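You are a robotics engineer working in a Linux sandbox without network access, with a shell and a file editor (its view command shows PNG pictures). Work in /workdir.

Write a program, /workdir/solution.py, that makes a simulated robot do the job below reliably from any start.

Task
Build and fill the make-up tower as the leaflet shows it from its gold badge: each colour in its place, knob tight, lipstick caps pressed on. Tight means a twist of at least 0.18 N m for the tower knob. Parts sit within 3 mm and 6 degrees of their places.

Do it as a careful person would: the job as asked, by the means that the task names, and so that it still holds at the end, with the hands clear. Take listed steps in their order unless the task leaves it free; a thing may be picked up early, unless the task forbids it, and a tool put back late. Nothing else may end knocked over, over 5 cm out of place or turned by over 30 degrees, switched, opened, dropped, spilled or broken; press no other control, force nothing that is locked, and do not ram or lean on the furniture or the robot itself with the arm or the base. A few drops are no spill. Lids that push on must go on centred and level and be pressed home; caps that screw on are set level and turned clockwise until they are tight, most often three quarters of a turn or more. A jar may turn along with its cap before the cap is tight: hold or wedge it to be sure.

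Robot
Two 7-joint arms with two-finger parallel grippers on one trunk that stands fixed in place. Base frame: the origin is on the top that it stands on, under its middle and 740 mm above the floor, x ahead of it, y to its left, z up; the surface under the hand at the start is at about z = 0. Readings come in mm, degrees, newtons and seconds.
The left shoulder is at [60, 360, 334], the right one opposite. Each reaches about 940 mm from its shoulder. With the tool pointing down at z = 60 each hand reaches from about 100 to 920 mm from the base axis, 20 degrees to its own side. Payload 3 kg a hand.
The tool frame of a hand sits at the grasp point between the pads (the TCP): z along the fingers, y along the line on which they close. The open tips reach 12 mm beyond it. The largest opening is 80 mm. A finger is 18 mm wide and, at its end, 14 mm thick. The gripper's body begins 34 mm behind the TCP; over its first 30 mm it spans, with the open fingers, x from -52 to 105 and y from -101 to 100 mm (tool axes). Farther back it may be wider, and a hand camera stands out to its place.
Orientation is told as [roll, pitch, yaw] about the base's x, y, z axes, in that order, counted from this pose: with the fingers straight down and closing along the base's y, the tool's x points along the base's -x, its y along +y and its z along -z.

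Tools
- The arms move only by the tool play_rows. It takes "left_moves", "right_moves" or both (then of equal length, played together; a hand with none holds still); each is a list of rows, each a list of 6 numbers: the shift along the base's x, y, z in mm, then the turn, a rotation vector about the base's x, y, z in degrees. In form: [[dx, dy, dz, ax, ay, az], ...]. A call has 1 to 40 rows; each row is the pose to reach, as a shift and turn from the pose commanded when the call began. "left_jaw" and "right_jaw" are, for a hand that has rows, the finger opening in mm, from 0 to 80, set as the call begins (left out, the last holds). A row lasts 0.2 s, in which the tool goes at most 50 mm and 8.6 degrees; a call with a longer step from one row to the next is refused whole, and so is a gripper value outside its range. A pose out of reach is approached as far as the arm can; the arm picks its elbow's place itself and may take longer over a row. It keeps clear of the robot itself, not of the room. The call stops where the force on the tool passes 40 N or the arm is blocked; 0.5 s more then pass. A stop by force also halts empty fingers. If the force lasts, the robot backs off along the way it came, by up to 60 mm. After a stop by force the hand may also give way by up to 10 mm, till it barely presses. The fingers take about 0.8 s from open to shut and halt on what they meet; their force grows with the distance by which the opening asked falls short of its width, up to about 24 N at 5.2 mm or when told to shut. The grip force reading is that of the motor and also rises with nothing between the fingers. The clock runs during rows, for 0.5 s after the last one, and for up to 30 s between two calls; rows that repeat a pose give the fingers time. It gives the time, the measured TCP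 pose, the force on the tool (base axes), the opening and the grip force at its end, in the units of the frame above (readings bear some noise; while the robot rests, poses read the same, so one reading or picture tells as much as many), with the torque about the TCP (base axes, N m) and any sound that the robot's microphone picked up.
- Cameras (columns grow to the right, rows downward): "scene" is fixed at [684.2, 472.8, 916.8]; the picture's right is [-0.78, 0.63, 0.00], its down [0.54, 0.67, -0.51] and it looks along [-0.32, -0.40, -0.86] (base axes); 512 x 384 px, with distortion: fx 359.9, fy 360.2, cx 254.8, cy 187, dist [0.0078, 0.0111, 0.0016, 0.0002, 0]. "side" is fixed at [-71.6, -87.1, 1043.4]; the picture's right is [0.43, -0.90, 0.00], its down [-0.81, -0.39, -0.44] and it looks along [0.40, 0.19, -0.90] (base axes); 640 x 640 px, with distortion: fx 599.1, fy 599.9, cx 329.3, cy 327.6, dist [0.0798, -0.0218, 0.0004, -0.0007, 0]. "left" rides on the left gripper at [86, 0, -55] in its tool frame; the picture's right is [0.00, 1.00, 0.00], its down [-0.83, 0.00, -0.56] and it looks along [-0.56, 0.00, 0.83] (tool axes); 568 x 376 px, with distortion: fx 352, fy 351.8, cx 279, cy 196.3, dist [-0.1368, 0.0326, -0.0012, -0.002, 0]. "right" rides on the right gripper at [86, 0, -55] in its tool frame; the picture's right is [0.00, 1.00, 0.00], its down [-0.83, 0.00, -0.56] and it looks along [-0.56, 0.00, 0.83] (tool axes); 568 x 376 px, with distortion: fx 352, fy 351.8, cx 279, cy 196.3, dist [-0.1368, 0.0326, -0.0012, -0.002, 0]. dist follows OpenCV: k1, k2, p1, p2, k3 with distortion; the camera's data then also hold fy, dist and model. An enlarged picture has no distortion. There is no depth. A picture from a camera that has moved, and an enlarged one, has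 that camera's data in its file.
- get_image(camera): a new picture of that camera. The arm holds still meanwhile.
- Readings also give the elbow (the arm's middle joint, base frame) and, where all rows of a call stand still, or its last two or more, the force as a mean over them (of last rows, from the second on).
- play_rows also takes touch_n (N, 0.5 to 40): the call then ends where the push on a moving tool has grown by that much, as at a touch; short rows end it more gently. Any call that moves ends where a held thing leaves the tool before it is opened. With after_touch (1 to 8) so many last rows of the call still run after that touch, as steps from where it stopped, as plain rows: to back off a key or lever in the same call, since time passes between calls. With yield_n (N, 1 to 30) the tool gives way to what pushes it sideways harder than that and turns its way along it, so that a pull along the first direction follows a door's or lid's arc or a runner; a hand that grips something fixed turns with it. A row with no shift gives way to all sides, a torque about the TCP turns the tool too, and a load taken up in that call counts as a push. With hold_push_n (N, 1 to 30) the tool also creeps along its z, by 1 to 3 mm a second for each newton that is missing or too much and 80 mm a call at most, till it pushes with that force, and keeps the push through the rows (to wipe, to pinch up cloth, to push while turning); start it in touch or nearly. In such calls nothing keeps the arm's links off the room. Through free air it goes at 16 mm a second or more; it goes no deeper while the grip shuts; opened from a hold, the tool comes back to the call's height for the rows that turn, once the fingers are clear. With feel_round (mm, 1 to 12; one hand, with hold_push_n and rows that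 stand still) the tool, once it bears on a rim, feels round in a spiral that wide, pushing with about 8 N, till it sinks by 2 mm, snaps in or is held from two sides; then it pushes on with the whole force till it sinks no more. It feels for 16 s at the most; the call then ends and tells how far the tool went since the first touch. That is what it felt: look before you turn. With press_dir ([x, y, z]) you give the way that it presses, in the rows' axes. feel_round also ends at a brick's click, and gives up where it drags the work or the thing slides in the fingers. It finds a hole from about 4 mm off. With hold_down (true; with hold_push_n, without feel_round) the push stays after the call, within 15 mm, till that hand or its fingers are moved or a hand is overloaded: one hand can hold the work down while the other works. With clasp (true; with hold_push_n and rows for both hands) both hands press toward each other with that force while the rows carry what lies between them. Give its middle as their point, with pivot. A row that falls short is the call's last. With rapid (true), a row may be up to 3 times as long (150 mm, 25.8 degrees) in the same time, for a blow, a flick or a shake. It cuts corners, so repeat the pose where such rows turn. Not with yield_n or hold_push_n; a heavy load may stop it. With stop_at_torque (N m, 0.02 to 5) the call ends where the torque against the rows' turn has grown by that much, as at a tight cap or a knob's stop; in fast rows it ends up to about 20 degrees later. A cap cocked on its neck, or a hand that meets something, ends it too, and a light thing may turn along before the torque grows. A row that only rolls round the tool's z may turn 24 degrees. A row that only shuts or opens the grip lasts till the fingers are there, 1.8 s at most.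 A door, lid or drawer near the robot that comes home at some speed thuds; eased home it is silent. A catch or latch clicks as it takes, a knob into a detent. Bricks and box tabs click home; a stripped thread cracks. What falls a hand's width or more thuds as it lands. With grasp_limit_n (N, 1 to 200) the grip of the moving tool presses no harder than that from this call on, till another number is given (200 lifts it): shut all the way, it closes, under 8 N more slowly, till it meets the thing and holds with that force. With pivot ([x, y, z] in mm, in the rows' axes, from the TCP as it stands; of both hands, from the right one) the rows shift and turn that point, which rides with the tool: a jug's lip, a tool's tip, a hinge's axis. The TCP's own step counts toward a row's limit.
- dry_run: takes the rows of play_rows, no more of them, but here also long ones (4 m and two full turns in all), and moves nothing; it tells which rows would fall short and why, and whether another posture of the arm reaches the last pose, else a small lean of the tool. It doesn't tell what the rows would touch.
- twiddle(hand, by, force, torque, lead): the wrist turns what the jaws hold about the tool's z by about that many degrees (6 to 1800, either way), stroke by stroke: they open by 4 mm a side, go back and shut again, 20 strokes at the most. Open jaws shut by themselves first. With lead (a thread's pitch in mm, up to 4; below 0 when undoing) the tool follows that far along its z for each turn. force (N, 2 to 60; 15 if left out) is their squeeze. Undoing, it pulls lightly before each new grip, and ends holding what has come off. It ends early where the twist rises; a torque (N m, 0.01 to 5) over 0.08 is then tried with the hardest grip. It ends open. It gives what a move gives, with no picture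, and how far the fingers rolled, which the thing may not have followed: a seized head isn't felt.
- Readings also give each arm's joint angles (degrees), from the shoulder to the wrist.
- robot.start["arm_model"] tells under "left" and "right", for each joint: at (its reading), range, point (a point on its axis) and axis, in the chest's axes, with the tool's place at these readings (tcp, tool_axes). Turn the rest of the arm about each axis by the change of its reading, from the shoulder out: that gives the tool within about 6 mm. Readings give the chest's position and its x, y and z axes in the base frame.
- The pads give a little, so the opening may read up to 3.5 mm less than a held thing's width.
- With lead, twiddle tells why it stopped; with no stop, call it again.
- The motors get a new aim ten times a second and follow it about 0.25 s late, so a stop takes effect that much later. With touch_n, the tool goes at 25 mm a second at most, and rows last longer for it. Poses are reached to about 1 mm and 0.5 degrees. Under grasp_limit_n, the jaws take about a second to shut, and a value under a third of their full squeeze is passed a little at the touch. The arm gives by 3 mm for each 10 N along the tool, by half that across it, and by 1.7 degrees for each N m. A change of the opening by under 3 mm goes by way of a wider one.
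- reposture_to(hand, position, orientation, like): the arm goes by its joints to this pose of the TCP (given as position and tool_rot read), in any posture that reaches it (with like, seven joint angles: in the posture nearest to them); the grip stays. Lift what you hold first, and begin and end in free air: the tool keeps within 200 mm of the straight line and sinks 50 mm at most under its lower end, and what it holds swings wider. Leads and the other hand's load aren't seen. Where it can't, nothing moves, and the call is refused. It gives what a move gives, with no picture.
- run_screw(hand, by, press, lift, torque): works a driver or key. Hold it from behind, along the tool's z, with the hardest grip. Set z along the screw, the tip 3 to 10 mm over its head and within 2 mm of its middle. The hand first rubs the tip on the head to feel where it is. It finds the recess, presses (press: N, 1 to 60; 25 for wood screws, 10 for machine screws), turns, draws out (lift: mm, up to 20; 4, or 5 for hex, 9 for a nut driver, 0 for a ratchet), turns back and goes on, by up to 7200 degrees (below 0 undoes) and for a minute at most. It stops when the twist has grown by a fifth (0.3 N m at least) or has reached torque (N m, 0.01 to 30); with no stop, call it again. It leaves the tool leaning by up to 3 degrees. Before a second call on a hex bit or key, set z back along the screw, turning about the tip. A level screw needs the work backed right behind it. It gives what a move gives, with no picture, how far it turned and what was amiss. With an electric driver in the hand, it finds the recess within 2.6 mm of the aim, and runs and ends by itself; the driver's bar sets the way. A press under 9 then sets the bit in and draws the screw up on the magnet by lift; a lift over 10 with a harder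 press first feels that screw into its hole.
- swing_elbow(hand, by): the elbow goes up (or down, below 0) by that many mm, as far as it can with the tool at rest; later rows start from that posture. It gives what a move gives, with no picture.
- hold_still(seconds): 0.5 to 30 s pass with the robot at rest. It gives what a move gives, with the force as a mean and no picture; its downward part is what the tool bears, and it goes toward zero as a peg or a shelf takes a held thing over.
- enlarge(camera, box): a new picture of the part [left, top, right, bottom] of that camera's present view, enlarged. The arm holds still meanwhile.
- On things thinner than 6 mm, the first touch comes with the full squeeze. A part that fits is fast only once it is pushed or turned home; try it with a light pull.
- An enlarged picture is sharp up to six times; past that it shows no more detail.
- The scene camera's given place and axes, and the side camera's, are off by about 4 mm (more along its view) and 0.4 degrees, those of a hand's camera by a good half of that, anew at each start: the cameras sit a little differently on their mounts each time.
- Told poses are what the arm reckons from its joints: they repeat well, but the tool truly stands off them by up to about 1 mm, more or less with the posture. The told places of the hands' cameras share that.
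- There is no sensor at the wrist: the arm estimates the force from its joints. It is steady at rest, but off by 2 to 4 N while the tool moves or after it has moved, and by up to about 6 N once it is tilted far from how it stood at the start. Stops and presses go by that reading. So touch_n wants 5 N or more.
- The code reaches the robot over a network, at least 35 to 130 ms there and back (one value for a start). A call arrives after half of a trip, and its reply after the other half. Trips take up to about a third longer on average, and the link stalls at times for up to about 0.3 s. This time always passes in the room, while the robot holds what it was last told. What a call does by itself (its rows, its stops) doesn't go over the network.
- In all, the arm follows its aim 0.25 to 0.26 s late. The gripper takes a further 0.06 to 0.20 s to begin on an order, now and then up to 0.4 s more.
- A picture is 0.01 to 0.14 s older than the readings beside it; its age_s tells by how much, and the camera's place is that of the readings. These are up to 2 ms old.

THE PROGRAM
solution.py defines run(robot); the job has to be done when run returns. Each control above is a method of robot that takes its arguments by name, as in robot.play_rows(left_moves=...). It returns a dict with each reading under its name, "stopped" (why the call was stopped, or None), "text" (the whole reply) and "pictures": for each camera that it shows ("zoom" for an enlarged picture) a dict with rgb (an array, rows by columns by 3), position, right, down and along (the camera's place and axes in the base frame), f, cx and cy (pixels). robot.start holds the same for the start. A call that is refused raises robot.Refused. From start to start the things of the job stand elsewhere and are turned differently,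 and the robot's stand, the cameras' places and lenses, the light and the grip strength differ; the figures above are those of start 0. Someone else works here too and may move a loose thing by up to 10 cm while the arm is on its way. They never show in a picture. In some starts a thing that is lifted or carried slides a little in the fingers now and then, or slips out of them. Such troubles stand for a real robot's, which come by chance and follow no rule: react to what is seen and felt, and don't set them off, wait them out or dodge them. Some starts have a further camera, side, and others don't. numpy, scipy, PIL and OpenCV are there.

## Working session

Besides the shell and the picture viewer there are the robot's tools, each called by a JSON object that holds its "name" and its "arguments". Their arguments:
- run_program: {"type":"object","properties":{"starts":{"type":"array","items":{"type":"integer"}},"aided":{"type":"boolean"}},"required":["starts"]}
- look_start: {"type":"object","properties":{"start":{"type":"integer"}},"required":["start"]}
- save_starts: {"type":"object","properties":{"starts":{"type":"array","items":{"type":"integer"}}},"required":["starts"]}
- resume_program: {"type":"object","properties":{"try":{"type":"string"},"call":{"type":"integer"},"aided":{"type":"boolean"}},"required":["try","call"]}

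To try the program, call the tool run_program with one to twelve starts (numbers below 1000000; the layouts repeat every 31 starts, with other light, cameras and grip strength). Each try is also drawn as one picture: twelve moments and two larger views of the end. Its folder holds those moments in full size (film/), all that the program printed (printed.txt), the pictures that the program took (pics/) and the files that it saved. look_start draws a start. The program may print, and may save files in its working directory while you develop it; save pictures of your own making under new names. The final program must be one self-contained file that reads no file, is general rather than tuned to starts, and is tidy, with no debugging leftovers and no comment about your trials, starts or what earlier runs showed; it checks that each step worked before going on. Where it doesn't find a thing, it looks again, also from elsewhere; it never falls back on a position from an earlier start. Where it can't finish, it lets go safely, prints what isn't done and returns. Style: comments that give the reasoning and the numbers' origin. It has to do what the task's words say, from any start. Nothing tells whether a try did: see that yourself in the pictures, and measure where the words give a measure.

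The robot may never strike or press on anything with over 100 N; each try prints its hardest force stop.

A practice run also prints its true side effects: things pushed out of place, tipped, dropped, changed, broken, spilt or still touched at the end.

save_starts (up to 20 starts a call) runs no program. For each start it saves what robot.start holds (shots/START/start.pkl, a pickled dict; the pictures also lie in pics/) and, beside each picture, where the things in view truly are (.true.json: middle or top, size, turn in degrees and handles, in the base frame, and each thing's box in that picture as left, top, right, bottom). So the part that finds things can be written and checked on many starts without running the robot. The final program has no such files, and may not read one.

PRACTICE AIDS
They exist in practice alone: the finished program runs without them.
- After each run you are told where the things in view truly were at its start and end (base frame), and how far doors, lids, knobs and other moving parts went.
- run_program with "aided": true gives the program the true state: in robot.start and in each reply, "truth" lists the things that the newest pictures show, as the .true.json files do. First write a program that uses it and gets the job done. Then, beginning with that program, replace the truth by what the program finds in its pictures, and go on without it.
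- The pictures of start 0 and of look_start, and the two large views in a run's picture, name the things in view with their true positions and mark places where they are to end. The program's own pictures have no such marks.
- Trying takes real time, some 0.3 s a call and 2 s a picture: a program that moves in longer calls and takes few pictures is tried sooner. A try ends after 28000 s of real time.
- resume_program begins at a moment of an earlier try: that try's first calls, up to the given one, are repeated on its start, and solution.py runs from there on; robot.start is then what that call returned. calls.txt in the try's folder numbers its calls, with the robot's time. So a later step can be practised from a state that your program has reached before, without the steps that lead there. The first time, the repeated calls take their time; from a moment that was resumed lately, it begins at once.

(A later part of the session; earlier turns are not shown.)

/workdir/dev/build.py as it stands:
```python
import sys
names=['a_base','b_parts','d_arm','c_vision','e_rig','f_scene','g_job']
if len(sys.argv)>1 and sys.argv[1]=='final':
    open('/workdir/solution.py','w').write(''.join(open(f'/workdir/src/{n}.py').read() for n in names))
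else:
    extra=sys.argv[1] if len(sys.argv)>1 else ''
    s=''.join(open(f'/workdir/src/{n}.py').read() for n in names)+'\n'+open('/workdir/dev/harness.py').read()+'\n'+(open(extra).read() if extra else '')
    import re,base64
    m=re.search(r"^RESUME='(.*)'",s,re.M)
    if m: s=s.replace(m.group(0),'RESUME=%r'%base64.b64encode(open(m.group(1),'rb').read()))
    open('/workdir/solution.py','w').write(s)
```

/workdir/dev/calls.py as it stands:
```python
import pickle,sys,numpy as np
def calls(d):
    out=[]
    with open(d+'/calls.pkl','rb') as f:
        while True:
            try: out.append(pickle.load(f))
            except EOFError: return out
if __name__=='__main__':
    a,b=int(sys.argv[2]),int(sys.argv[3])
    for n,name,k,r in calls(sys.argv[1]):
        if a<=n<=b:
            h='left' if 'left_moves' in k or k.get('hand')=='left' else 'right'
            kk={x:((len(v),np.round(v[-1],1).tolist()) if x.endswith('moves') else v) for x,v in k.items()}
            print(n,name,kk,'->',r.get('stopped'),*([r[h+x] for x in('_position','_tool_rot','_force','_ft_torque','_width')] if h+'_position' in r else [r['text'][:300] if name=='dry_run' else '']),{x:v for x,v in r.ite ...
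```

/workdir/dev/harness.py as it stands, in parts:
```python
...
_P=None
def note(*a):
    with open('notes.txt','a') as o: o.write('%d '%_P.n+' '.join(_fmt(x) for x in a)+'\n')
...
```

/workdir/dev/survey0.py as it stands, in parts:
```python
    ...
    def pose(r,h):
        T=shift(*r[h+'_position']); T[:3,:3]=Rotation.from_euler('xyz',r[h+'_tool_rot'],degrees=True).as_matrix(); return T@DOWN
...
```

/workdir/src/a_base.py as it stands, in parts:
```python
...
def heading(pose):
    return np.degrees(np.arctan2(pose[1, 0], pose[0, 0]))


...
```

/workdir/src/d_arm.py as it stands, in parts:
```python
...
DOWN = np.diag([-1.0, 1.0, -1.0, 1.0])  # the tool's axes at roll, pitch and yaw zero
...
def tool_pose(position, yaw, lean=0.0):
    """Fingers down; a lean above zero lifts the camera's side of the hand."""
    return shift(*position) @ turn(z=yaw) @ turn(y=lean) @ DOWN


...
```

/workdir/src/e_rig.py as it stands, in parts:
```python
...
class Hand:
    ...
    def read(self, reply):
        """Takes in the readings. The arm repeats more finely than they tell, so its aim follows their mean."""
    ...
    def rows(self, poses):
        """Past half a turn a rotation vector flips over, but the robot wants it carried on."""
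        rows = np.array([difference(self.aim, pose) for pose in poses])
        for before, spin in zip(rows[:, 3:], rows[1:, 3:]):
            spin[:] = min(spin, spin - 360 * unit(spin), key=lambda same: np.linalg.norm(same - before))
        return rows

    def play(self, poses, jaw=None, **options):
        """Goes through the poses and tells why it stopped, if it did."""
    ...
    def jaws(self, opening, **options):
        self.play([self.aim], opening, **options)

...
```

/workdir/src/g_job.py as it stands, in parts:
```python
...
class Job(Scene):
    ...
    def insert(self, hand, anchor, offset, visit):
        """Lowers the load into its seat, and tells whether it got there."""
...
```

```bash
cd /workdir; python3 - <<'E'
import sys; sys.path.insert(0,'dev')
from calls import calls
C=calls('runs/021_start1')
names=set()
for n,name,k,r in C:
    for t in r.get('truth',[]) or []: names.add(t['name'])
print(names)
for n,name,k,r in C:
    if 326<=n<=362 and name!='hold_still': print(n,name,list(r.get('pictures',{})),len(r.get('truth',[])),[(t['centre'],t['yaw']) for t in r.get('truth',[]) if 'base' in t['name']], r.get('left_finger_force'))
print(C[330][3]['text'])
E
ls runs/021_start1/state* | tail -22 | head -8; grep -n "base\|tw " runs/017_start2/notes.txt | tail -0; sed -n 13,26p runs/017_start2/notes.txt | cut -c1-150
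```

```text
{'purple lipstick', 'lipstick tray', 'blue night cream pot', 'black eye gel pot', 'make-up tower base', 'pink lipstick', 'orange lipstick', 'yellow lip butter pot', 'red lipstick', 'divider fin', 'gold lipstick cap', 'green clay mask pot'}
326 play_rows [] 16 [([350.0, 0.0, 45.0], -90.0)] 16.7
327 play_rows [] 16 [([350.0, 0.0, 45.0], -90.0)] 17.5
328 play_rows [] 16 [([350.0, -1.0, 45.0], -90.0)] 19.9
329 play_rows [] 16 [([350.0, 0.0, 45.0], -89.0)] 18.6
330 play_rows [] 16 [([350.0, 0.0, 45.0], -89.0)] 18.4
335 play_rows [] 16 [([350.0, 0.0, 45.0], -89.0)] 0.1
340 play_rows [] 16 [([350.0, 0.0, 45.0], -89.0)] 0.1
341 play_rows [] 16 [([350.0, 0.0, 45.0], -89.0)] 0.2
342 play_rows [] 16 [([350.0, 0.0, 45.0], -89.0)] 17.7
343 play_rows [] 16 [([350.0, 0.0, 45.0], -89.0)] 17.9
344 play_rows [] 16 [([350.0, 0.0, 45.0], -118.0)] 19.1
345 play_rows [] 16 [([350.0, -1.0, 45.0], 138.0)] 18.2
346 play_rows [] 16 [([348.0, -3.0, 45.0], 141.0)] 0.0
347 play_rows [] 16 [([348.0, -3.0, 45.0], 141.0)] 0.1
348 play_rows [] 16 [([348.0, -3.0, 45.0], 141.0)] 0.1
349 play_rows [] 16 [([348.0, -4.0, 45.0], 141.0)] 16.5
350 play_rows [] 16 [([348.0, -4.0, 45.0], 141.0)] 17.0
351 play_rows [] 16 [([351.0, 16.0, 45.0], 107.0)] 18.4
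352 play_rows [] 16 [([366.0, -4.0, 45.0], 2.0)] 18.4
353 play_rows [] 16 [([367.0, 4.0, 45.0], 0.0)] 1.3
354 play_rows [] 16 [([355.0, 32.0, 45.0], 0.0)] 0.5
355 play_rows [] 16 [([314.0, 29.0, 45.0], -5.0)] 0.1
356 play_rows [] 16 [([314.0, 29.0, 45.0], -5.0)] 28.9
357 play_rows [] 16 [([314.0, 29.0, 45.0], -5.0)] 0.1
358 play_rows [] 16 [([314.0, 30.0, 45.0], -5.0)] 0.0
359 dry_run [] 16 [([314.0, 30.0, 45.0], -5.0)] None
360 play_rows [] 16 [([314.0, 30.0, 45.0], -5.0)] 0.1
361 play_rows [] 16 [([314.0, 30.0, 45.0], -5.0)] 0.2
362 get_image ['left'] 16 [([314.0, 30.0, 45.0], -5.0)] None
time: 550.8
left_position: [350.3, -0.2, 106.7]
left_tool_rot: [0.0, -0.2, -117.1]
left_force: [-2.6, -0.2, 6.3]
left_mean force: [-2.48, -0.34, 6.26]
left_ft_torque: [0.02, -0.16, 0.2]
left_width: 25.2
left_finger_force: 18.2
left_joint angles: [-4.0, 18.4, 50.9, 143.2, -30.7, 28.3, -44.1]
left_elbow: [213.0, 306.9, 617.0]
right_position: [359.7, -439.8, 560.1]
right_tool_rot: [0.1, -0.1, 0.1]
right_force: [-0.9, 2.4, -1.4]
right_mean force: [-0.6, 2.45, -1.59]
right_ft_torque: [-0.29, -0.42, 0.11]
right_width: 43.0
right_finger_force: 0.0
right_joint angles: [-2.0, -41.5, -7.6, 122.1, -5.0, 99.1, -8.6]
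right_elbow: [-89.0, -366.0, 624.9]
chest position: [0.1, 0.0, 334.0]
chest axes: [[1.0, 0.0, 0.0], [0.0, 1.0, 0.0], [0.0, 0.0, 1.0]]
stops so far: 1, the hardest at 40 N
runs/021_start1/state_0032_install_fin.pkl
runs/021_start1/state_0051_install_fin.pkl
runs/021_start1/state_0069_install_fin.pkl
runs/021_start1/state_0087_install_fin.pkl
runs/021_start1/state_0107_install_black.pkl
runs/021_start1/state_0126_install_yellow.pkl
runs/021_start1/state_0145_install_green.pkl
runs/021_start1/state_0152_lost10.pkl
330 shut [-0.24 0.12 0.27 0.10 -0.09 -0.17] [0.00 -0.90 0.50] [-0.07 0.02 -0.07] 24.8 |  | {'time': 637.6}
331 tw [-0.24 0.12 0.27 -0.02 -0.09 -19.1] [1.70 0.00 0.90] [-0.40 0.15 -0.02] 24.8 | stopped in row 3 (left hand): the torque grew by the amount aske
331 41.1 [[[240.0 40.0 45.0] [0.00 90.0] 90.0]]
332 [[[240.0 40.0 45.0] [0.00 90.0] 90.0]]
333 rest [-0.24 0.12 0.27 -0.02 -0.09 -19.1] [1.60 -0.80 0.60] [-0.34 0.14 0.02] 24.8 |  | {'time': 640.0}
334 tw 0.15 [-0.24 0.12 0.27 -0.02 -0.09 -20.1] [0.70 0.60 1.30] [-0.32 0.20 -0.03] 24.8 | stopped in row 2 (left hand): the torque grew by the amount
335 [[[240.0 40.0 45.0] [0.00 90.0] 90.0]]
336 rest [-0.24 0.12 0.27 -0.02 -0.09 -20.0] [1.80 -0.50 0.30] [-0.12 -0.06 -0.11] 24.8 |  | {'time': 642.2}
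337 tw 0.3 [-0.24 0.22 0.27 -0.02 -0.09 -23.4] [0.50 1.00 0.10] [-0.12 -0.04 -0.16] 24.8 | stopped in row 3 (left hand): the torque grew by the amount
338 [[[240.0 40.0 45.0] [0.00 90.0] 90.0]]
339 rest [-0.24 0.22 0.27 -0.00 0.01 -23.2] [0.00 0.60 -0.30] [-0.10 -0.05 -0.06] 24.8 |  | {'time': 644.6}
340 tw 0.5 [0.16 -0.08 0.17 -0.05 0.15 -52.2] [0.80 -0.10 -0.20] [-0.20 0.13 0.39] 24.8 |  | {'time': 650.2}
341 [[[240.0 40.0 45.0] [0.00 90.0] 90.0]]
341 END real 68 in calls 67 sim 650.2 cpu 1
```

```bash
cd /workdir; ls runs/021_start1/state* | grep tighten; cat > dev/x5.py <<'E'
RESUME='/workdir/runs/021_start1/state_0263_tighten_knob.pkl'
def base(): return [(t['centre'][:2],t['yaw']) for t in _P.last.get('truth',[]) if 'base' in t['name']]
def main(job):
    _P.n=325
    hand=job.hands[0]; hand.read(dict(_P.r.start,stopped='x'))
    def tool(yaw,h=0): return tool_pose((350.2,-0.2,109.3+h),yaw)
    def say(tag): note(tag,'yaw',heading(hand.pose@DOWN),'z',hand.pose[2,3],'Fz',hand.force[2],'Tz',hand.torque[2],'w',hand.width,_P.last['left_finger_force'],base(),(_P.last['stopped'] or '')[:50],hand.heard)
    def roll(a,b,step,h=0,**k): return hand.play([tool(y,h) for y in np.linspace(a,b,int(abs(b-a)/step)+1)[1:]],**k)
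    def steps(tag,a,b,h,**k):
        d=4*np.sign(b-a)
        for y in np.arange(a,b,d): roll(y,y+d,2,h,**k); say(tag)
    def regrip(a,b,h):
        hand.play([tool(a)],38); say('open'); hand.play([tool(a)]); say('open'); roll(a,b,10) if a!=b else None; hand.jaws(0,grasp_limit_n=200); say('shut'); hand.play([tool(b,h)]); say('press')
    regrip(60,60,-3.5)
    roll(60,-80,10,-3.5); say('fast')
    steps('A',-80,-160,-3.5)
    regrip(-160,-160,-3.5)
    steps('undo',-160,-100,-3.5)
    regrip(-100,0,0)
    steps('B',0,-100,0)
    regrip(-100,-100,-3.5)
    steps('undo',-100,-40,-3.5)
E
python3 dev/build.py dev/x5.py; sed -n 324,328p runs/021_start1/calls.txt | cut -c1-150
```

```text
runs/021_start1/state_0263_tighten_knob.pkl
324 538.5 s play_rows
325 540.5 s play_rows
326 542.0 s play_rows
327 542.8 s play_rows
328 546.1 s play_rows
```

{"name": "resume_program", "arguments": {"try": "021_start1", "call": 325, "aided": true}}

```text
start 1: the program ran to its end; ended at 544 s after 5 calls; force stops 1, the hardest at 40 N; side effects: tower knob is still touched; picture: runs/022_start1/film.png
truly, at the start (base frame, mm): make-up tower base middle [350.0, 0.0, 45.0], turned -90.0 degrees; divider fin middle [158.0, 170.0, 32.0], turned -100.0 degrees; blue night cream pot middle [224.0, -56.0, 17.0], turned -101.0 degrees; red lipstick middle [453.0, -189.0, 32.0], turned -50.0 degrees; divider fin middle [191.0, 164.0, 32.0], turned -100.0 degrees; green clay mask pot middle [374.0, 445.0, 17.0], turned 105.0 degrees; pink lipstick middle [404.0, -330.0, 32.0], turned -176.0 degrees; divider fin middle [225.0, 158.0, 32.0], turned -100.0 degrees; yellow lip butter pot middle [308.0, 312.0, 17.0], turned -83.0 degrees; purple lipstick middle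 [215.0, -130.0, 32.0], turned 76.0 degrees; divider fin middle [258.0, 152.0, 32.0], turned -100.0 degrees; black eye gel pot middle [477.0, 349.0, 17.0], turned -138.0 degrees; orange lipstick middle [475.0, -279.0, 32.0], turned -17.0 degrees; lipstick tray middle [478.0, 206.0, 11.0], turned -91.0 degrees; gold lipstick cap middle [534.0, 40.0, 19.0], turned -117.0 degrees; gold lipstick cap middle [198.0, -360.0, 19.0], turned 40.0 degrees
truly, at the end (base frame, mm): make-up tower base middle [350.0, 0.0, 45.0], turned -90.0 degrees; divider fin middle [350.0, 47.0, 42.0], turned 90.0 degrees; blue night cream pot middle [313.0, 37.0, 31.0], turned -155.0 degrees; red lipstick middle [453.0, -189.0, 32.0], turned -50.0 degrees; divider fin middle [398.0, 0.0, 42.0], turned -180.0 degrees; green clay mask pot middle [388.0, -38.0, 31.0], turned 50.0 degrees; pink lipstick middle [404.0, -330.0, 32.0], turned -176.0 degrees; divider fin middle [351.0, -49.0, 42.0], turned -90.0 degrees; yellow lip butter pot middle [388.0, 37.0, 31.0], turned 6.0 degrees; purple lipstick middle [215.0, -130.0, 32.0], turned 76.0 degrees; divider fin middle [303.0, -1.0, 42.0], turned 180.0 degrees; black eye gel pot middle [313.0, -39.0, 31.0], turned 86.0 degrees; orange lipstick middle [475.0, -279.0, 32.0], turned -17.0 degrees; lipstick tray middle [350.0, 0.0, 81.0], turned -85.0 degrees; gold lipstick cap middle [534.0, 40.0, 19.0], turned -117.0 degrees; gold lipstick cap middle [198.0, -360.0, 19.0], turned 40.0 degrees
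Refused: row 1 steps farther than a row can; nothing moved
```

```bash
cd /workdir; sed -i 's/+1)\[1:\]\],\*\*k)/+1)[int(step<8):]],**k)/' dev/x5.py; grep -n "def roll" dev/x5.py; python3 dev/build.py dev/x5.py
```

```text
8:    def roll(a,b,step,h=0,**k): return hand.play([tool(y,h) for y in np.linspace(a,b,int(abs(b-a)/step)+1)[int(step<8):]],**k)
```

{"name": "resume_program", "arguments": {"try": "021_start1", "call": 325, "aided": true}}

```text
start 1: the program ran to its end; ended at 636 s after 93 calls; force stops 1, the hardest at 40 N; side effects: tower knob is still touched; picture: runs/023_start1/film.png
truly, at the start (base frame, mm): make-up tower base middle [350.0, 0.0, 45.0], turned -90.0 degrees; divider fin middle [158.0, 170.0, 32.0], turned -100.0 degrees; blue night cream pot middle [224.0, -56.0, 17.0], turned -101.0 degrees; red lipstick middle [453.0, -189.0, 32.0], turned -50.0 degrees; divider fin middle [191.0, 164.0, 32.0], turned -100.0 degrees; green clay mask pot middle [374.0, 445.0, 17.0], turned 105.0 degrees; pink lipstick middle [404.0, -330.0, 32.0], turned -176.0 degrees; divider fin middle [225.0, 158.0, 32.0], turned -100.0 degrees; yellow lip butter pot middle [308.0, 312.0, 17.0], turned -83.0 degrees; purple lipstick middle [215.0, -130.0, 32.0], turned 76.0 degrees; divider fin middle [258.0, 152.0, 32.0], turned -100.0 degrees; black eye gel pot middle [477.0, 349.0, 17.0], turned -138.0 degrees; orange lipstick middle [475.0, -279.0, 32.0], turned -17.0 degrees; lipstick tray middle [478.0, 206.0, 11.0], turned -91.0 degrees; gold lipstick cap middle [534.0, 40.0, 19.0], turned -117.0 degrees; gold lipstick cap middle [198.0, -360.0, 19.0], turned 40.0 degrees
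truly, at the end (base frame, mm): make-up tower base middle [351.0, -1.0, 45.0], turned 171.0 degrees; divider fin middle [397.0, -8.0, 42.0], turned -9.0 degrees; blue night cream pot middle [393.0, 30.0, 31.0], turned 106.0 degrees; red lipstick middle [453.0, -189.0, 32.0], turned -50.0 degrees; divider fin middle [343.0, -48.0, 42.0], turned 81.0 degrees; green clay mask pot middle [308.0, -32.0, 31.0], turned -49.0 degrees; pink lipstick middle [404.0, -330.0, 32.0], turned -176.0 degrees; divider fin middle [302.0, 6.0, 42.0], turned 171.0 degrees; yellow lip butter pot middle [382.0, -44.0, 31.0], turned -93.0 degrees; purple lipstick middle [215.0, -130.0, 32.0], turned 76.0 degrees; divider fin middle [358.0, 46.0, 41.0], turned 81.0 degrees; black eye gel pot middle [319.0, 42.0, 31.0], turned -13.0 degrees; orange lipstick middle [475.0, -279.0, 32.0], turned -17.0 degrees; lipstick tray middle [351.0, -1.0, 81.0], turned 176.0 degrees; gold lipstick cap middle [534.0, 40.0, 19.0], turned -117.0 degrees; gold lipstick cap middle [198.0, -360.0, 19.0], turned 40.0 degrees
```

```bash
cd /workdir; cut -c1-150 $(ls -d runs/* | tail -1)/notes.txt
```

```text
326 open yaw 59.5 z 109.4 Fz 1.50 Tz 0.08 w 38.2 0.00 [[[350.0 0.00] -90.0]]  None
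327 open yaw 60.0 z 109.5 Fz 1.60 Tz -0.09 w 38.2 0.00 [[[350.0 0.00] -90.0]]  None
328 shut yaw 60.0 z 109.4 Fz 1.80 Tz 0.00 w 24.7 36.9 [[[350.0 0.00] -90.0]]  None
329 press yaw 60.0 z 109.4 Fz 12.7 Tz 0.00 w 24.7 37.0 [[[350.0 0.00] -90.0]]  None
330 fast yaw -80.1 z 108.7 Fz 21.5 Tz 0.14 w 24.7 36.9 [[[350.0 -1.00] -90.0]]  None
331 A yaw -83.9 z 108.1 Fz 26.9 Tz 0.10 w 25.0 36.9 [[[350.0 -1.00] -90.0]]  None
332 A yaw -87.9 z 106.8 Fz 27.9 Tz 0.07 w 25.0 36.9 [[[350.0 -1.00] -90.0]]  None
333 A yaw -91.8 z 106.6 Fz 28.0 Tz 0.17 w 25.0 37.0 [[[350.0 -1.00] -90.0]]  None
334 A yaw -95.7 z 106.5 Fz 28.0 Tz 0.22 w 25.0 37.1 [[[350.0 -1.00] -90.0]]  None
335 A yaw -99.6 z 106.5 Fz 26.4 Tz 0.47 w 25.0 37.4 [[[350.0 0.00] -90.0]]  None
336 A yaw -103.7 z 106.5 Fz 26.2 Tz 0.45 w 25.0 36.5 [[[350.0 0.00] -90.0]]  None
337 A yaw -107.4 z 106.5 Fz 26.7 Tz 0.61 w 25.0 37.2 [[[350.0 0.00] -90.0]]  None
338 A yaw -111.6 z 106.5 Fz 26.2 Tz 0.71 w 25.0 36.7 [[[350.0 0.00] -90.0]]  None
339 A yaw -115.5 z 106.6 Fz 25.7 Tz 0.65 w 25.0 37.0 [[[350.0 0.00] -90.0]]  None
340 A yaw -119.4 z 106.6 Fz 30.8 Tz 0.63 w 25.0 36.9 [[[350.0 0.00] -90.0]]  None
341 A yaw -123.7 z 106.6 Fz 29.8 Tz 0.61 w 24.7 36.6 [[[351.0 0.00] -90.0]]  None
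342 A yaw -127.7 z 106.5 Fz 29.7 Tz 0.43 w 25.0 37.0 [[[351.0 0.00] -90.0]]  None
343 A yaw -131.9 z 106.6 Fz 31.0 Tz 0.63 w 25.0 37.0 [[[351.0 0.00] -90.0]]  None
344 A yaw -135.7 z 106.6 Fz 30.2 Tz 0.64 w 25.0 37.0 [[[351.0 0.00] -90.0]]  None
345 A yaw -139.7 z 106.6 Fz 30.9 Tz 0.69 w 25.0 36.4 [[[351.0 0.00] -90.0]]  None
346 A yaw -143.9 z 106.6 Fz 32.4 Tz 0.60 w 24.7 37.3 [[[351.0 0.00] -90.0]]  None
347 A yaw -148.0 z 106.6 Fz 31.7 Tz 0.47 w 24.7 36.9 [[[351.0 0.00] -90.0]]  None
348 A yaw -152.0 z 106.6 Fz 31.0 Tz 0.57 w 25.0 36.8 [[[351.0 0.00] -90.0]]  None
349 A yaw -155.8 z 106.6 Fz 30.0 Tz 0.69 w 25.0 37.3 [[[351.0 0.00] -90.0]]  None
350 A yaw -159.8 z 106.6 Fz 32.7 Tz 0.64 w 25.0 37.4 [[[351.0 0.00] -90.0]]  None
351 open yaw -160.2 z 104.3 Fz 4.0 Tz 0.01 w 37.9 0.00 [[[351.0 0.00] -90.0]] stopped in row 1 (left hand): the force on the too None
352 open yaw -160.1 z 109.0 Fz 2.10 Tz 0.00 w 37.0 0.10 [[[351.0 0.00] -90.0]]  None
353 shut yaw -160.2 z 109.1 Fz 2.80 Tz 0.09 w 25.0 37.1 [[[350.0 0.00] -90.0]]  None
354 press yaw -160.1 z 109.1 Fz 10.8 Tz 0.06 w 25.0 37.1 [[[350.0 0.00] -90.0]]  None
355 undo yaw -156.3 z 108.1 Fz 21.7 Tz -0.14 w 25.0 37.2 [[[350.0 0.00] -90.0]]  None
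356 undo yaw -152.3 z 107.2 Fz 20.5 Tz -0.24 w 25.0 36.4 [[[350.0 0.00] -90.0]]  None
357 undo yaw -148.5 z 106.7 Fz 26.5 Tz -0.25 w 24.7 37.2 [[[351.0 0.00] -90.0]]  None
358 undo yaw -144.3 z 106.7 Fz 22.9 Tz -0.38 w 24.7 37.6 [[[350.0 0.00] -90.0]]  None
359 undo yaw -140.4 z 106.7 Fz 20.9 Tz -0.47 w 25.0 37.5 [[[351.0 0.00] -90.0]]  None
360 undo yaw -136.2 z 106.7 Fz 22.4 Tz -0.27 w 25.0 36.8 [[[351.0 0.00] -90.0]]  None
361 undo yaw -132.5 z 106.7 Fz 25.5 Tz -0.57 w 25.0 37.1 [[[350.0 0.00] -90.0]]  None
362 undo yaw -128.4 z 106.7 Fz 25.5 Tz -0.42 w 24.7 37.2 [[[350.0 0.00] -90.0]]  None
363 undo yaw -124.0 z 106.7 Fz 23.9 Tz -0.49 w 25.0 36.8 [[[351.0 0.00] -90.0]]  None
364 undo yaw -120.1 z 106.6 Fz 23.9 Tz -0.32 w 25.0 36.8 [[[351.0 -1.00] -90.0]]  None
365 undo yaw -116.1 z 106.6 Fz 24.3 Tz -0.37 w 25.0 37.0 [[[351.0 -1.00] -90.0]]  None
366 undo yaw -112.2 z 106.6 Fz 24.6 Tz -0.35 w 25.0 36.8 [[[351.0 -1.00] -90.0]]  None
367 undo yaw -108.0 z 106.6 Fz 24.1 Tz -0.41 w 25.0 37.1 [[[351.0 -1.00] -90.0]]  None
368 undo yaw -103.8 z 106.6 Fz 27.9 Tz -0.32 w 25.0 36.7 [[[351.0 -1.00] -90.0]]  None
369 undo yaw -99.8 z 106.6 Fz 26.7 Tz -0.29 w 25.0 36.7 [[[351.0 -1.00] -90.0]]  None
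370 open yaw -99.4 z 104.2 Fz 11.4 Tz -0.05 w 37.9 0.10 [[[351.0 -1.00] -90.0]]  None
371 open yaw -99.9 z 107.0 Fz 1.70 Tz 0.04 w 37.9 0.10 [[[351.0 -1.00] -90.0]]  None
373 shut yaw 0.00 z 107.9 Fz 2.50 Tz 0.13 w 24.7 36.9 [[[351.0 0.00] -90.0]]  None
374 press yaw -0.10 z 108.1 Fz -1.10 Tz 0.11 w 24.7 36.9 [[[350.0 0.00] -90.0]]  None
375 B yaw -3.7 z 108.1 Fz -2.10 Tz 0.07 w 24.7 37.1 [[[351.0 1.00] -93.0]]  None
376 B yaw -7.7 z 107.9 Fz -2.80 Tz 0.00 w 24.7 36.9 [[[351.0 0.00] -97.0]]  None
377 B yaw -12.1 z 107.9 Fz -0.20 Tz 0.13 w 24.7 37.4 [[[351.0 0.00] -101.0]]  None
378 B yaw -15.9 z 108.0 Fz -3.9 Tz -0.03 w 24.7 37.0 [[[351.0 0.00] -105.0]]  None
379 B yaw -20.0 z 108.3 Fz -4.3 Tz 0.06 w 24.7 36.7 [[[351.0 0.00] -109.0]]  None
380 B yaw -24.1 z 108.6 Fz -4.8 Tz 0.15 w 24.7 37.2 [[[350.0 -1.00] -113.0]]  None
381 B yaw -27.9 z 108.9 Fz -5.0 Tz 0.21 w 24.7 36.9 [[[352.0 -1.00] -117.0]]  None
382 B yaw -32.2 z 108.9 Fz -4.5 Tz 0.08 w 24.7 36.8 [[[351.0 0.00] -121.0]]  None
383 B yaw -35.9 z 108.8 Fz -4.6 Tz 0.12 w 24.7 37.2 [[[351.0 -1.00] -125.0]]  None
384 B yaw -40.1 z 109.5 Fz -5.2 Tz 0.05 w 24.7 37.2 [[[351.0 -1.00] -129.0]]  None
385 B yaw -43.9 z 109.0 Fz -4.3 Tz 0.04 w 24.7 37.0 [[[350.0 0.00] -133.0]]  None
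386 B yaw -48.1 z 109.2 Fz -5.0 Tz 0.08 w 24.7 37.2 [[[351.0 -1.00] -137.0]]  None
387 B yaw -51.9 z 109.3 Fz -4.3 Tz 0.02 w 24.7 37.2 [[[350.0 -1.00] -141.0]]  None
388 B yaw -56.1 z 109.1 Fz -4.0 Tz 0.15 w 24.7 37.2 [[[351.0 -1.00] -145.0]]  None
389 B yaw -60.2 z 109.6 Fz -4.3 Tz 0.00 w 24.7 37.6 [[[350.0 0.00] -149.0]]  None
390 B yaw -63.9 z 108.4 Fz -4.4 Tz 0.16 w 24.7 36.8 [[[350.0 -1.00] -153.0]]  None
391 B yaw -67.8 z 108.8 Fz -4.2 Tz -0.03 w 24.7 37.2 [[[350.0 0.00] -157.0]]  None
392 B yaw -72.1 z 108.8 Fz -5.3 Tz 0.06 w 24.7 37.2 [[[350.0 -1.00] -161.0]]  None
393 B yaw -75.9 z 109.7 Fz -5.1 Tz 0.11 w 24.7 36.7 [[[350.0 -1.00] -165.0]]  None
394 B yaw -80.2 z 109.5 Fz -5.6 Tz 0.08 w 24.7 36.8 [[[350.0 0.00] -169.0]]  None
395 B yaw -84.0 z 109.4 Fz -5.1 Tz 0.10 w 24.7 37.7 [[[350.0 -1.00] -173.0]]  None
396 B yaw -87.9 z 109.5 Fz -4.9 Tz -0.02 w 24.7 37.1 [[[351.0 -1.00] -177.0]]  None
397 B yaw -92.2 z 109.0 Fz -5.5 Tz 0.05 w 24.7 37.4 [[[350.0 0.00] 179.0]]  None
398 B yaw -96.0 z 109.8 Fz -4.2 Tz 0.04 w 24.7 37.2 [[[350.0 0.00] 175.0]]  None
399 B yaw -99.8 z 109.7 Fz -4.8 Tz 0.02 w 24.7 37.2 [[[351.0 -1.00] 171.0]]  None
400 open yaw -99.9 z 110.1 Fz 0.60 Tz 0.08 w 37.7 0.00 [[[350.0 -1.00] 171.0]]  None
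401 open yaw -99.9 z 110.3 Fz 0.70 Tz 0.12 w 37.7 0.00 [[[350.0 -1.00] 171.0]]  None
402 shut yaw -99.9 z 110.3 Fz 0.70 Tz 0.19 w 24.7 36.6 [[[350.0 -1.00] 171.0]]  None
403 press yaw -99.8 z 110.3 Fz 12.9 Tz 0.23 w 24.7 36.9 [[[350.0 -1.00] 171.0]]  None
404 undo yaw -96.6 z 109.1 Fz 21.7 Tz -0.10 w 25.0 36.3 [[[350.0 -1.00] 171.0]]  None
405 undo yaw -92.1 z 107.0 Fz 26.4 Tz -0.13 w 25.0 37.2 [[[350.0 -1.00] 171.0]]  None
406 undo yaw -88.3 z 106.6 Fz 24.2 Tz -0.13 w 25.0 36.9 [[[350.0 -1.00] 171.0]]  None
407 undo yaw -84.0 z 106.6 Fz 27.3 Tz -0.04 w 25.0 36.8 [[[350.0 -1.00] 171.0]]  None
408 undo yaw -80.2 z 106.6 Fz 25.3 Tz 0.07 w 25.0 37.4 [[[350.0 -1.00] 171.0]]  None
409 undo yaw -75.7 z 106.6 Fz 25.6 Tz -0.01 w 25.0 36.8 [[[350.0 -1.00] 171.0]]  None
410 undo yaw -72.1 z 106.6 Fz 26.1 Tz 0.06 w 25.0 37.0 [[[350.0 -1.00] 171.0]]  None
411 undo yaw -67.8 z 106.6 Fz 24.7 Tz -0.03 w 25.0 36.9 [[[351.0 -1.00] 171.0]]  None
412 undo yaw -63.9 z 106.6 Fz 24.6 Tz 0.17 w 25.0 36.4 [[[351.0 -1.00] 171.0]]  None
413 undo yaw -60.0 z 106.6 Fz 24.4 Tz 0.00 w 25.0 37.2 [[[351.0 -1.00] 171.0]]  None
414 undo yaw -55.9 z 106.6 Fz 26.4 Tz 0.15 w 25.0 37.0 [[[351.0 -1.00] 171.0]]  None
415 undo yaw -52.0 z 106.6 Fz 25.7 Tz 0.07 w 25.0 36.8 [[[351.0 -1.00] 171.0]]  None
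416 undo yaw -48.1 z 106.6 Fz 25.6 Tz 0.08 w 25.0 37.1 [[[351.0 -1.00] 171.0]]  None
417 undo yaw -43.7 z 106.7 Fz 26.4 Tz -0.01 w 25.0 37.4 [[[351.0 -1.00] 171.0]]  None
418 undo yaw -39.7 z 106.7 Fz 26.1 Tz 0.02 w 25.0 37.0 [[[351.0 -1.00] 171.0]]  None
418 END real 156 in calls 156 sim 635.6 cpu 1
```

```bash
cd /workdir; cat > dev/x5.py <<'E'
RESUME='/workdir/runs/021_start1/state_0263_tighten_knob.pkl'
def base(): return [(t['centre'][:2],t['yaw']) for t in _P.last.get('truth',[]) if 'base' in t['name']]
def main(job):
    _P.n=325
    hand=job.hands[0]; hand.read(dict(_P.r.start,stopped='x'))
    def tool(yaw,h=0): return tool_pose((350.2,-0.2,110+h),yaw)
    def say(tag): note(tag,'yaw',heading(hand.pose@DOWN),'z',hand.pose[2,3],'Fz',hand.force[2],'Tz',hand.torque[2],'w',hand.width,_P.last['left_finger_force'],base(),(_P.last['stopped'] or '')[:50],hand.heard)
    def play(rows,*a,**k):
        st=hand.play(rows,*a,**k)
        if not st: hand.aim=rows[-1]
        return st
    def roll(a,b,step,h=0,**k): return play([tool(y,h) for y in np.linspace(a,b,int(abs(b-a)/step)+1)[int(step<8):]],**k)
    def steps(tag,a,b,h,d=6,**k):
        d=d*np.sign(b-a)
        for y in np.arange(a,b,d): roll(y,y+d,2,h,**k); say(tag)
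    def regrip(a,b,h,lim):
        hand.play([tool(a)],38); hand.play([tool(a)]); say('open'); roll(a,b,10) if a!=b else None; hand.jaws(0,grasp_limit_n=lim); play([tool(b,h)]); say('press %d'%lim)
    regrip(60,60,-3.5,34)
    roll(60,-80,10,-3.5); say('fast')
    steps('A',-80,-134,-3.5)
    for lim in (20,27,34,200):
        regrip(heading(hand.pose@DOWN),-60,-3.5,lim)
        steps(lim,-60,-96,-3.5)
    regrip(heading(hand.pose@DOWN),-60,-3.5,34)
    roll(-60,-150,12,-3.5,stop_at_torque=.25); say('stop')
    regrip(heading(hand.pose@DOWN),-60,-3.5,34)
    roll(-60,-150,12,-3.5); say('no stop')
    regrip(heading(hand.pose@DOWN),-150,-3.5,200)
    steps('undo',-150,-90,-3.5)
E
python3 dev/build.py dev/x5.py
```

```text
(no output)
```

{"name": "resume_program", "arguments": {"try": "021_start1", "call": 325, "aided": true}}

```text
start 1: the program ran to its end; ended at 637 s after 85 calls; force stops 0; side effects: tower knob is still touched; picture: runs/024_start1/film.png
truly, at the start (base frame, mm): make-up tower base middle [350.0, 0.0, 45.0], turned -90.0 degrees; divider fin middle [158.0, 170.0, 32.0], turned -100.0 degrees; blue night cream pot middle [224.0, -56.0, 17.0], turned -101.0 degrees; red lipstick middle [453.0, -189.0, 32.0], turned -50.0 degrees; divider fin middle [191.0, 164.0, 32.0], turned -100.0 degrees; green clay mask pot middle [374.0, 445.0, 17.0], turned 105.0 degrees; pink lipstick middle [404.0, -330.0, 32.0], turned -176.0 degrees; divider fin middle [225.0, 158.0, 32.0], turned -100.0 degrees; yellow lip butter pot middle [308.0, 312.0, 17.0], turned -83.0 degrees; purple lipstick middle [215.0, -130.0, 32.0], turned 76.0 degrees; divider fin middle [258.0, 152.0, 32.0], turned -100.0 degrees; black eye gel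 pot middle [477.0, 349.0, 17.0], turned -138.0 degrees; orange lipstick middle [475.0, -279.0, 32.0], turned -17.0 degrees; lipstick tray middle [478.0, 206.0, 11.0], turned -91.0 degrees; gold lipstick cap middle [534.0, 40.0, 19.0], turned -117.0 degrees; gold lipstick cap middle [198.0, -360.0, 19.0], turned 40.0 degrees
truly, at the end (base frame, mm): make-up tower base middle [350.0, -1.0, 45.0], turned -92.0 degrees; divider fin middle [352.0, 46.0, 42.0], turned 88.0 degrees; blue night cream pot middle [314.0, 38.0, 31.0], turned -157.0 degrees; red lipstick middle [453.0, -189.0, 32.0], turned -50.0 degrees; divider fin middle [397.0, -3.0, 42.0], turned 178.0 degrees; green clay mask pot middle [386.0, -39.0, 31.0], turned 48.0 degrees; pink lipstick middle [404.0, -330.0, 32.0], turned -176.0 degrees; divider fin middle [349.0, -50.0, 42.0], turned -92.0 degrees; yellow lip butter pot middle [389.0, 35.0, 31.0], turned 4.0 degrees; purple lipstick middle [215.0, -130.0, 32.0], turned 76.0 degrees; divider fin middle [302.0, 1.0, 42.0], turned 178.0 degrees; black eye gel pot middle [311.0, -37.0, 31.0], turned 84.0 degrees; orange lipstick middle [475.0, -279.0, 32.0], turned -17.0 degrees; lipstick tray middle [350.0, -1.0, 81.0], turned -87.0 degrees; gold lipstick cap middle [534.0, 40.0, 19.0], turned -117.0 degrees; gold lipstick cap middle [198.0, -360.0, 19.0], turned 40.0 degrees
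```

```bash
cd /workdir; cut -c1-150 $(ls -d runs/* | tail -1)/notes.txt
```

```text
327 open yaw 60.0 z 110.6 Fz 1.50 Tz -0.10 w 38.2 0.00 [[[350.0 0.00] -90.0]]  None
329 press 34 yaw 60.0 z 110.5 Fz 12.6 Tz 0.09 w 24.7 37.5 [[[350.0 0.00] -90.0]]  None
330 fast yaw -80.1 z 110.4 Fz 13.7 Tz 0.13 w 24.7 37.3 [[[350.0 -1.00] -90.0]]  None
331 A yaw -85.9 z 110.4 Fz 13.7 Tz 0.21 w 24.7 36.8 [[[350.0 -1.00] -90.0]]  None
332 A yaw -91.9 z 110.2 Fz 12.2 Tz 0.25 w 24.7 36.9 [[[350.0 -1.00] -90.0]]  None
333 A yaw -97.8 z 110.0 Fz 10.9 Tz 0.26 w 25.0 37.0 [[[350.0 -1.00] -90.0]]  None
334 A yaw -103.5 z 109.6 Fz 9.4 Tz 0.46 w 25.0 36.8 [[[350.0 0.00] -90.0]]  None
335 A yaw -109.5 z 109.5 Fz 11.3 Tz 0.37 w 25.0 36.9 [[[350.0 0.00] -90.0]]  None
336 A yaw -115.5 z 109.3 Fz 11.2 Tz 0.45 w 24.7 37.1 [[[350.0 -1.00] -90.0]]  None
337 A yaw -121.4 z 108.9 Fz 7.8 Tz 0.13 w 25.0 37.3 [[[351.0 -1.00] -90.0]]  None
338 A yaw -127.4 z 108.7 Fz 7.3 Tz 0.45 w 25.0 36.8 [[[351.0 -1.00] -90.0]]  None
339 A yaw -133.5 z 108.5 Fz 8.8 Tz 0.27 w 24.7 37.2 [[[351.0 -1.00] -90.0]]  None
341 open yaw -133.7 z 110.1 Fz 0.60 Tz 0.02 w 37.9 0.00 [[[351.0 -1.00] -90.0]]  None
344 press 20 yaw -59.9 z 110.1 Fz 12.0 Tz 0.16 w 25.2 18.7 [[[351.0 0.00] -90.0]]  None
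345 20 yaw -65.7 z 109.5 Fz 10.7 Tz 0.25 w 25.2 18.6 [[[351.0 -1.00] -90.0]]  None
346 20 yaw -71.8 z 108.8 Fz 6.1 Tz 0.18 w 25.2 19.0 [[[351.0 -1.00] -90.0]]  None
347 20 yaw -77.4 z 108.5 Fz 7.1 Tz 0.31 w 25.2 18.1 [[[351.0 0.00] -90.0]]  None
348 20 yaw -83.9 z 108.3 Fz 8.2 Tz 0.29 w 25.2 18.5 [[[351.0 0.00] -90.0]]  None
349 20 yaw -89.8 z 108.0 Fz 5.3 Tz 0.18 w 25.2 19.1 [[[351.0 0.00] -90.0]]  None
350 20 yaw -95.7 z 107.9 Fz 5.8 Tz 0.29 w 25.2 19.0 [[[351.0 0.00] -90.0]]  None
352 open yaw -95.7 z 109.7 Fz 2.20 Tz -0.03 w 38.2 0.10 [[[351.0 0.00] -90.0]]  None
355 press 27 yaw -60.2 z 109.6 Fz 9.9 Tz 0.01 w 25.0 22.2 [[[351.0 0.00] -90.0]]  None
356 27 yaw -65.6 z 109.2 Fz 10.0 Tz 0.20 w 25.2 22.9 [[[351.0 0.00] -90.0]]  None
357 27 yaw -71.5 z 108.8 Fz 5.5 Tz 0.29 w 25.2 22.8 [[[351.0 0.00] -90.0]]  None
358 27 yaw -77.4 z 108.5 Fz 5.6 Tz 0.35 w 25.2 22.5 [[[351.0 0.00] -90.0]]  None
359 27 yaw -83.7 z 108.2 Fz 7.4 Tz 0.39 w 25.2 22.4 [[[351.0 0.00] -90.0]]  None
360 27 yaw -89.6 z 108.0 Fz 4.6 Tz 0.26 w 25.2 22.4 [[[351.0 0.00] -90.0]]  None
361 27 yaw -95.5 z 107.8 Fz 3.9 Tz 0.43 w 25.2 23.0 [[[351.0 0.00] -90.0]]  None
363 open yaw -95.6 z 110.5 Fz 1.70 Tz 0.01 w 38.2 0.00 [[[351.0 0.00] -90.0]]  None
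366 press 34 yaw -59.7 z 110.1 Fz 14.6 Tz 0.01 w 25.0 36.3 [[[351.0 0.00] -90.0]]  None
367 34 yaw -65.4 z 109.8 Fz 10.3 Tz 0.35 w 25.0 37.0 [[[351.0 0.00] -90.0]]  None
368 34 yaw -71.5 z 109.5 Fz 9.6 Tz 0.37 w 25.0 36.5 [[[351.0 0.00] -90.0]]  None
369 34 yaw -77.6 z 109.0 Fz 9.9 Tz 0.46 w 25.0 36.7 [[[351.0 0.00] -90.0]]  None
370 34 yaw -83.4 z 108.7 Fz 6.2 Tz 0.37 w 24.7 37.4 [[[351.0 0.00] -90.0]]  None
371 34 yaw -89.4 z 108.5 Fz 6.2 Tz 0.27 w 25.0 37.0 [[[351.0 0.00] -90.0]]  None
372 34 yaw -95.4 z 108.4 Fz 7.9 Tz 0.39 w 25.0 36.7 [[[351.0 0.00] -90.0]]  None
374 open yaw -95.4 z 110.0 Fz 1.00 Tz 0.08 w 37.9 0.00 [[[351.0 0.00] -90.0]]  None
377 press 200 yaw -59.8 z 109.8 Fz 9.6 Tz 0.18 w 25.0 36.6 [[[351.0 0.00] -90.0]]  None
378 200 yaw -65.3 z 109.6 Fz 9.6 Tz 0.29 w 24.7 37.4 [[[351.0 0.00] -90.0]]  None
379 200 yaw -71.8 z 109.1 Fz 9.1 Tz 0.28 w 25.0 37.2 [[[351.0 0.00] -90.0]]  None
380 200 yaw -77.3 z 108.8 Fz 10.7 Tz 0.24 w 25.0 37.3 [[[351.0 0.00] -90.0]]  None
381 200 yaw -83.5 z 108.6 Fz 5.9 Tz 0.27 w 24.7 36.8 [[[351.0 0.00] -90.0]]  None
382 200 yaw -89.7 z 108.6 Fz 8.0 Tz 0.38 w 25.0 37.3 [[[351.0 0.00] -90.0]]  None
383 200 yaw -95.3 z 108.4 Fz 8.2 Tz 0.35 w 25.0 37.2 [[[351.0 0.00] -90.0]]  None
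385 open yaw -95.4 z 110.2 Fz 0.40 Tz 0.05 w 37.9 0.00 [[[351.0 0.00] -90.0]]  None
388 press 34 yaw -60.1 z 109.9 Fz 11.0 Tz -0.03 w 25.0 37.0 [[[351.0 -1.00] -90.0]]  None
389 stop yaw -61.3 z 109.7 Fz 2.30 Tz 0.11 w 25.0 37.2 [[[351.0 -1.00] -90.0]] stopped in row 3 (left hand): the torque grew by t None
391 open yaw -61.3 z 110.7 Fz 1.80 Tz -0.02 w 37.9 0.00 [[[351.0 -1.00] -90.0]]  None
394 press 34 yaw -60.2 z 110.5 Fz 14.8 Tz -0.09 w 25.0 36.7 [[[350.0 -1.00] -90.0]]  None
395 no stop yaw -149.3 z 107.7 Fz 3.9 Tz 0.28 w 25.0 36.8 [[[350.0 -1.00] -92.0]]  None
397 open yaw -149.4 z 109.9 Fz -0.10 Tz 0.02 w 37.9 0.10 [[[350.0 -1.00] -92.0]]  None
400 press 200 yaw -149.4 z 109.8 Fz 8.7 Tz 0.35 w 25.0 36.9 [[[350.0 -1.00] -92.0]]  None
401 undo yaw -144.3 z 109.5 Fz 9.6 Tz -0.28 w 24.7 37.3 [[[350.0 -1.00] -92.0]]  None
402 undo yaw -138.4 z 108.9 Fz 7.6 Tz -0.14 w 24.7 37.0 [[[350.0 -1.00] -92.0]]  None
403 undo yaw -132.6 z 108.6 Fz 7.9 Tz -0.35 w 25.0 37.6 [[[350.0 -1.00] -92.0]]  None
404 undo yaw -126.4 z 108.4 Fz 7.8 Tz -0.26 w 25.0 37.0 [[[350.0 -1.00] -92.0]]  None
405 undo yaw -120.4 z 108.1 Fz 3.6 Tz -0.12 w 24.7 37.0 [[[350.0 -1.00] -92.0]]  None
406 undo yaw -114.5 z 108.0 Fz 4.5 Tz -0.15 w 25.0 36.9 [[[350.0 -1.00] -92.0]]  None
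407 undo yaw -108.7 z 107.9 Fz 5.2 Tz -0.28 w 25.0 37.1 [[[350.0 -1.00] -92.0]]  None
408 undo yaw -102.4 z 107.6 Fz 4.2 Tz -0.17 w 24.7 37.0 [[[350.0 -1.00] -92.0]]  None
409 undo yaw -96.4 z 107.4 Fz 5.3 Tz -0.09 w 25.0 36.6 [[[350.0 -1.00] -92.0]]  None
410 undo yaw -90.5 z 107.3 Fz 4.1 Tz -0.24 w 25.0 37.4 [[[350.0 -1.00] -92.0]]  None
410 END real 169 in calls 169 sim 637.4 cpu 1
```

```bash
cd /workdir; for s in 1 4 5 8 12; do echo == $s; sed -n '1,/DONE 9/p' runs/021_start$s/notes.txt | grep "TROUBLE\|ASIDE\|TOWER\|moved\|FELT\|DROPPED\|again\|still\|aside" | cut -c1-170; done; sed -n '/DONE 9/,$p' runs/021_start12/notes.txt | grep -v "locate\|pressing" | cut -c1-170 | tail -42 | head -30; for s in 4 8; do grep "TROUBLE\|stroke" runs/021_start$s/notes.txt | uniq -f1 -c | tail -8; done
```

```text
== 1
152 TROUBLE Lost("the green pot isn't where it was")
197 DROPPED blue <263.4 -28.0 178.2|61.6 s6.5> stopped in row 11 (right hand): the held thing left the tool; the commanded pose is now the measured one thud
197 TROUBLE Lost("the blue pot isn't where it was")
== 4
53 ASIDE
57 aside [0.77 0.69 10.7 0.17 -0.10 -0.11]
82 ASIDE
86 aside [-0.13 0.19 11.7 0.11 -0.10 -0.20]
== 5
74 ASIDE
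78 aside [0.72 -0.36 14.5 -0.00 0.10 -0.09]
151 FELT stopped in row 5 (left hand): it sank and bears ag [-2.84 5.0 3.0 -0.78 0.20 0.41] [-0.30 1.20 0.80] None
188 FELT stopped in row 5 (left hand): it sank and bears ag [-3.7 -1.39 4.1 -0.11 -0.61 1.12] [-1.20 -0.30 -0.60] None
206 TROUBLE Lost("the base isn't where it was")
216 again base [-0.13 -0.58 0.00 0.00 0.00 0.14] 0.54
225 still there base 0.47
== 8
== 12
122 TOWER left 8.6 <320.7 -222.8 0.0|5.4> <320.7 -212.8 0.0|95.4> 0.00
135 moved None <320.7 -212.9 0.0|95.3>
155 TOWER left 8.3 <321.5 -213.0 0.0|95.4> <321.5 -213.0 0.0|5.4> 0.00
168 moved None <321.4 -212.9 -0.0|5.4>
457 plan purple left <450.0 40.0 0.0|0.0> 0.00 0.83 4.3 34 [0.00 0.00 1.00]
457 TROUBLE OutOfReach('the left hand has no way there')
457 plan purple left <450.0 40.0 0.0|0.0> 0.00 0.83 4.5 34 [0.00 0.00 1.00]
457 TROUBLE OutOfReach('the left hand has no way there')
457 plan purple right <450.0 40.0 0.0|0.0> 0.00 0.83 4.6 34 [0.00 0.00 1.00]
457 TROUBLE OutOfReach('the right hand has no way there')
457 plan purple right <450.0 40.0 0.0|0.0> 0.00 0.83 4.6 34 [0.00 0.00 1.00]
457 TROUBLE OutOfReach('the right hand has no way there')
457 plan purple right <450.0 40.0 0.0|0.0> 0.00 0.83 4.6 34 [0.00 0.00 1.00]
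457 TROUBLE OutOfReach('the right hand has no way there')
457 plan purple right <450.0 40.0 0.0|0.0> 0.00 0.83 4.6 34 [0.00 0.00 1.00]
457 TROUBLE OutOfReach('the right hand has no way there')
457 plan purple right <450.0 40.0 0.0|0.0> 0.00 0.83 4.7 34 [0.00 0.00 1.00]
457 TROUBLE OutOfReach('the right hand has no way there')
457 plan purple right <450.0 40.0 0.0|0.0> 0.00 0.83 4.7 34 [0.00 0.00 1.00]
457 TROUBLE OutOfReach('the right hand has no way there')
457 plan purple right <450.0 40.0 0.0|0.0> 0.00 0.83 4.7 34 [0.00 0.00 1.00]
457 TROUBLE OutOfReach('the right hand has no way there')
457 plan purple right <450.0 40.0 0.0|0.0> 0.00 0.83 4.9 34 [0.00 0.00 1.00]
457 TROUBLE OutOfReach('the right hand has no way there')
457 plan purple right <450.0 40.0 0.0|0.0> 0.00 0.83 4.9 34 [0.00 0.00 1.00]
457 TROUBLE OutOfReach('the right hand has no way there')
457 plan purple right <450.0 40.0 0.0|0.0> 0.00 0.83 4.9 34 [0.00 0.00 1.00]
457 TROUBLE OutOfReach('the right hand has no way there')
457 plan purple right <450.0 40.0 0.0|0.0> 0.00 0.83 4.9 34 [0.00 0.00 1.00]
457 TROUBLE OutOfReach('the right hand has no way there')
457 plan purple right <450.0 40.0 0.0|0.0> 0.00 0.83 5.1 34 [0.00 0.00 1.00]
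457 TROUBLE OutOfReach('the right hand has no way there')
457 plan purple left <450.0 40.0 0.0|0.0> 0.00 0.83 6.4 34 [0.00 0.00 1.00]
457 TROUBLE OutOfReach('the left hand has no way there')
      1 748 stroke right 240 15
      1 748 TROUBLE OutOfReach('the right hand has no way there')
      1 748 stroke left 75 -135
      1 748 TROUBLE OutOfReach('the left hand has no way there')
      1 748 stroke right 240 30
      1 748 TROUBLE OutOfReach('the right hand has no way there')
      1 748 stroke left 75 -120
      1 748 TROUBLE OutOfReach('the left hand has no way there')
      1 835 stroke left 60 -90
      1 835 TROUBLE OutOfReach('the left hand has no way there')
      1 835 stroke right 255 105
      1 835 TROUBLE OutOfReach('the right hand has no way there')
      1 835 stroke left 60 -75
      1 835 TROUBLE OutOfReach('the left hand has no way there')
      1 835 stroke right 255 120
      1 835 TROUBLE OutOfReach('the right hand has no way there')
```

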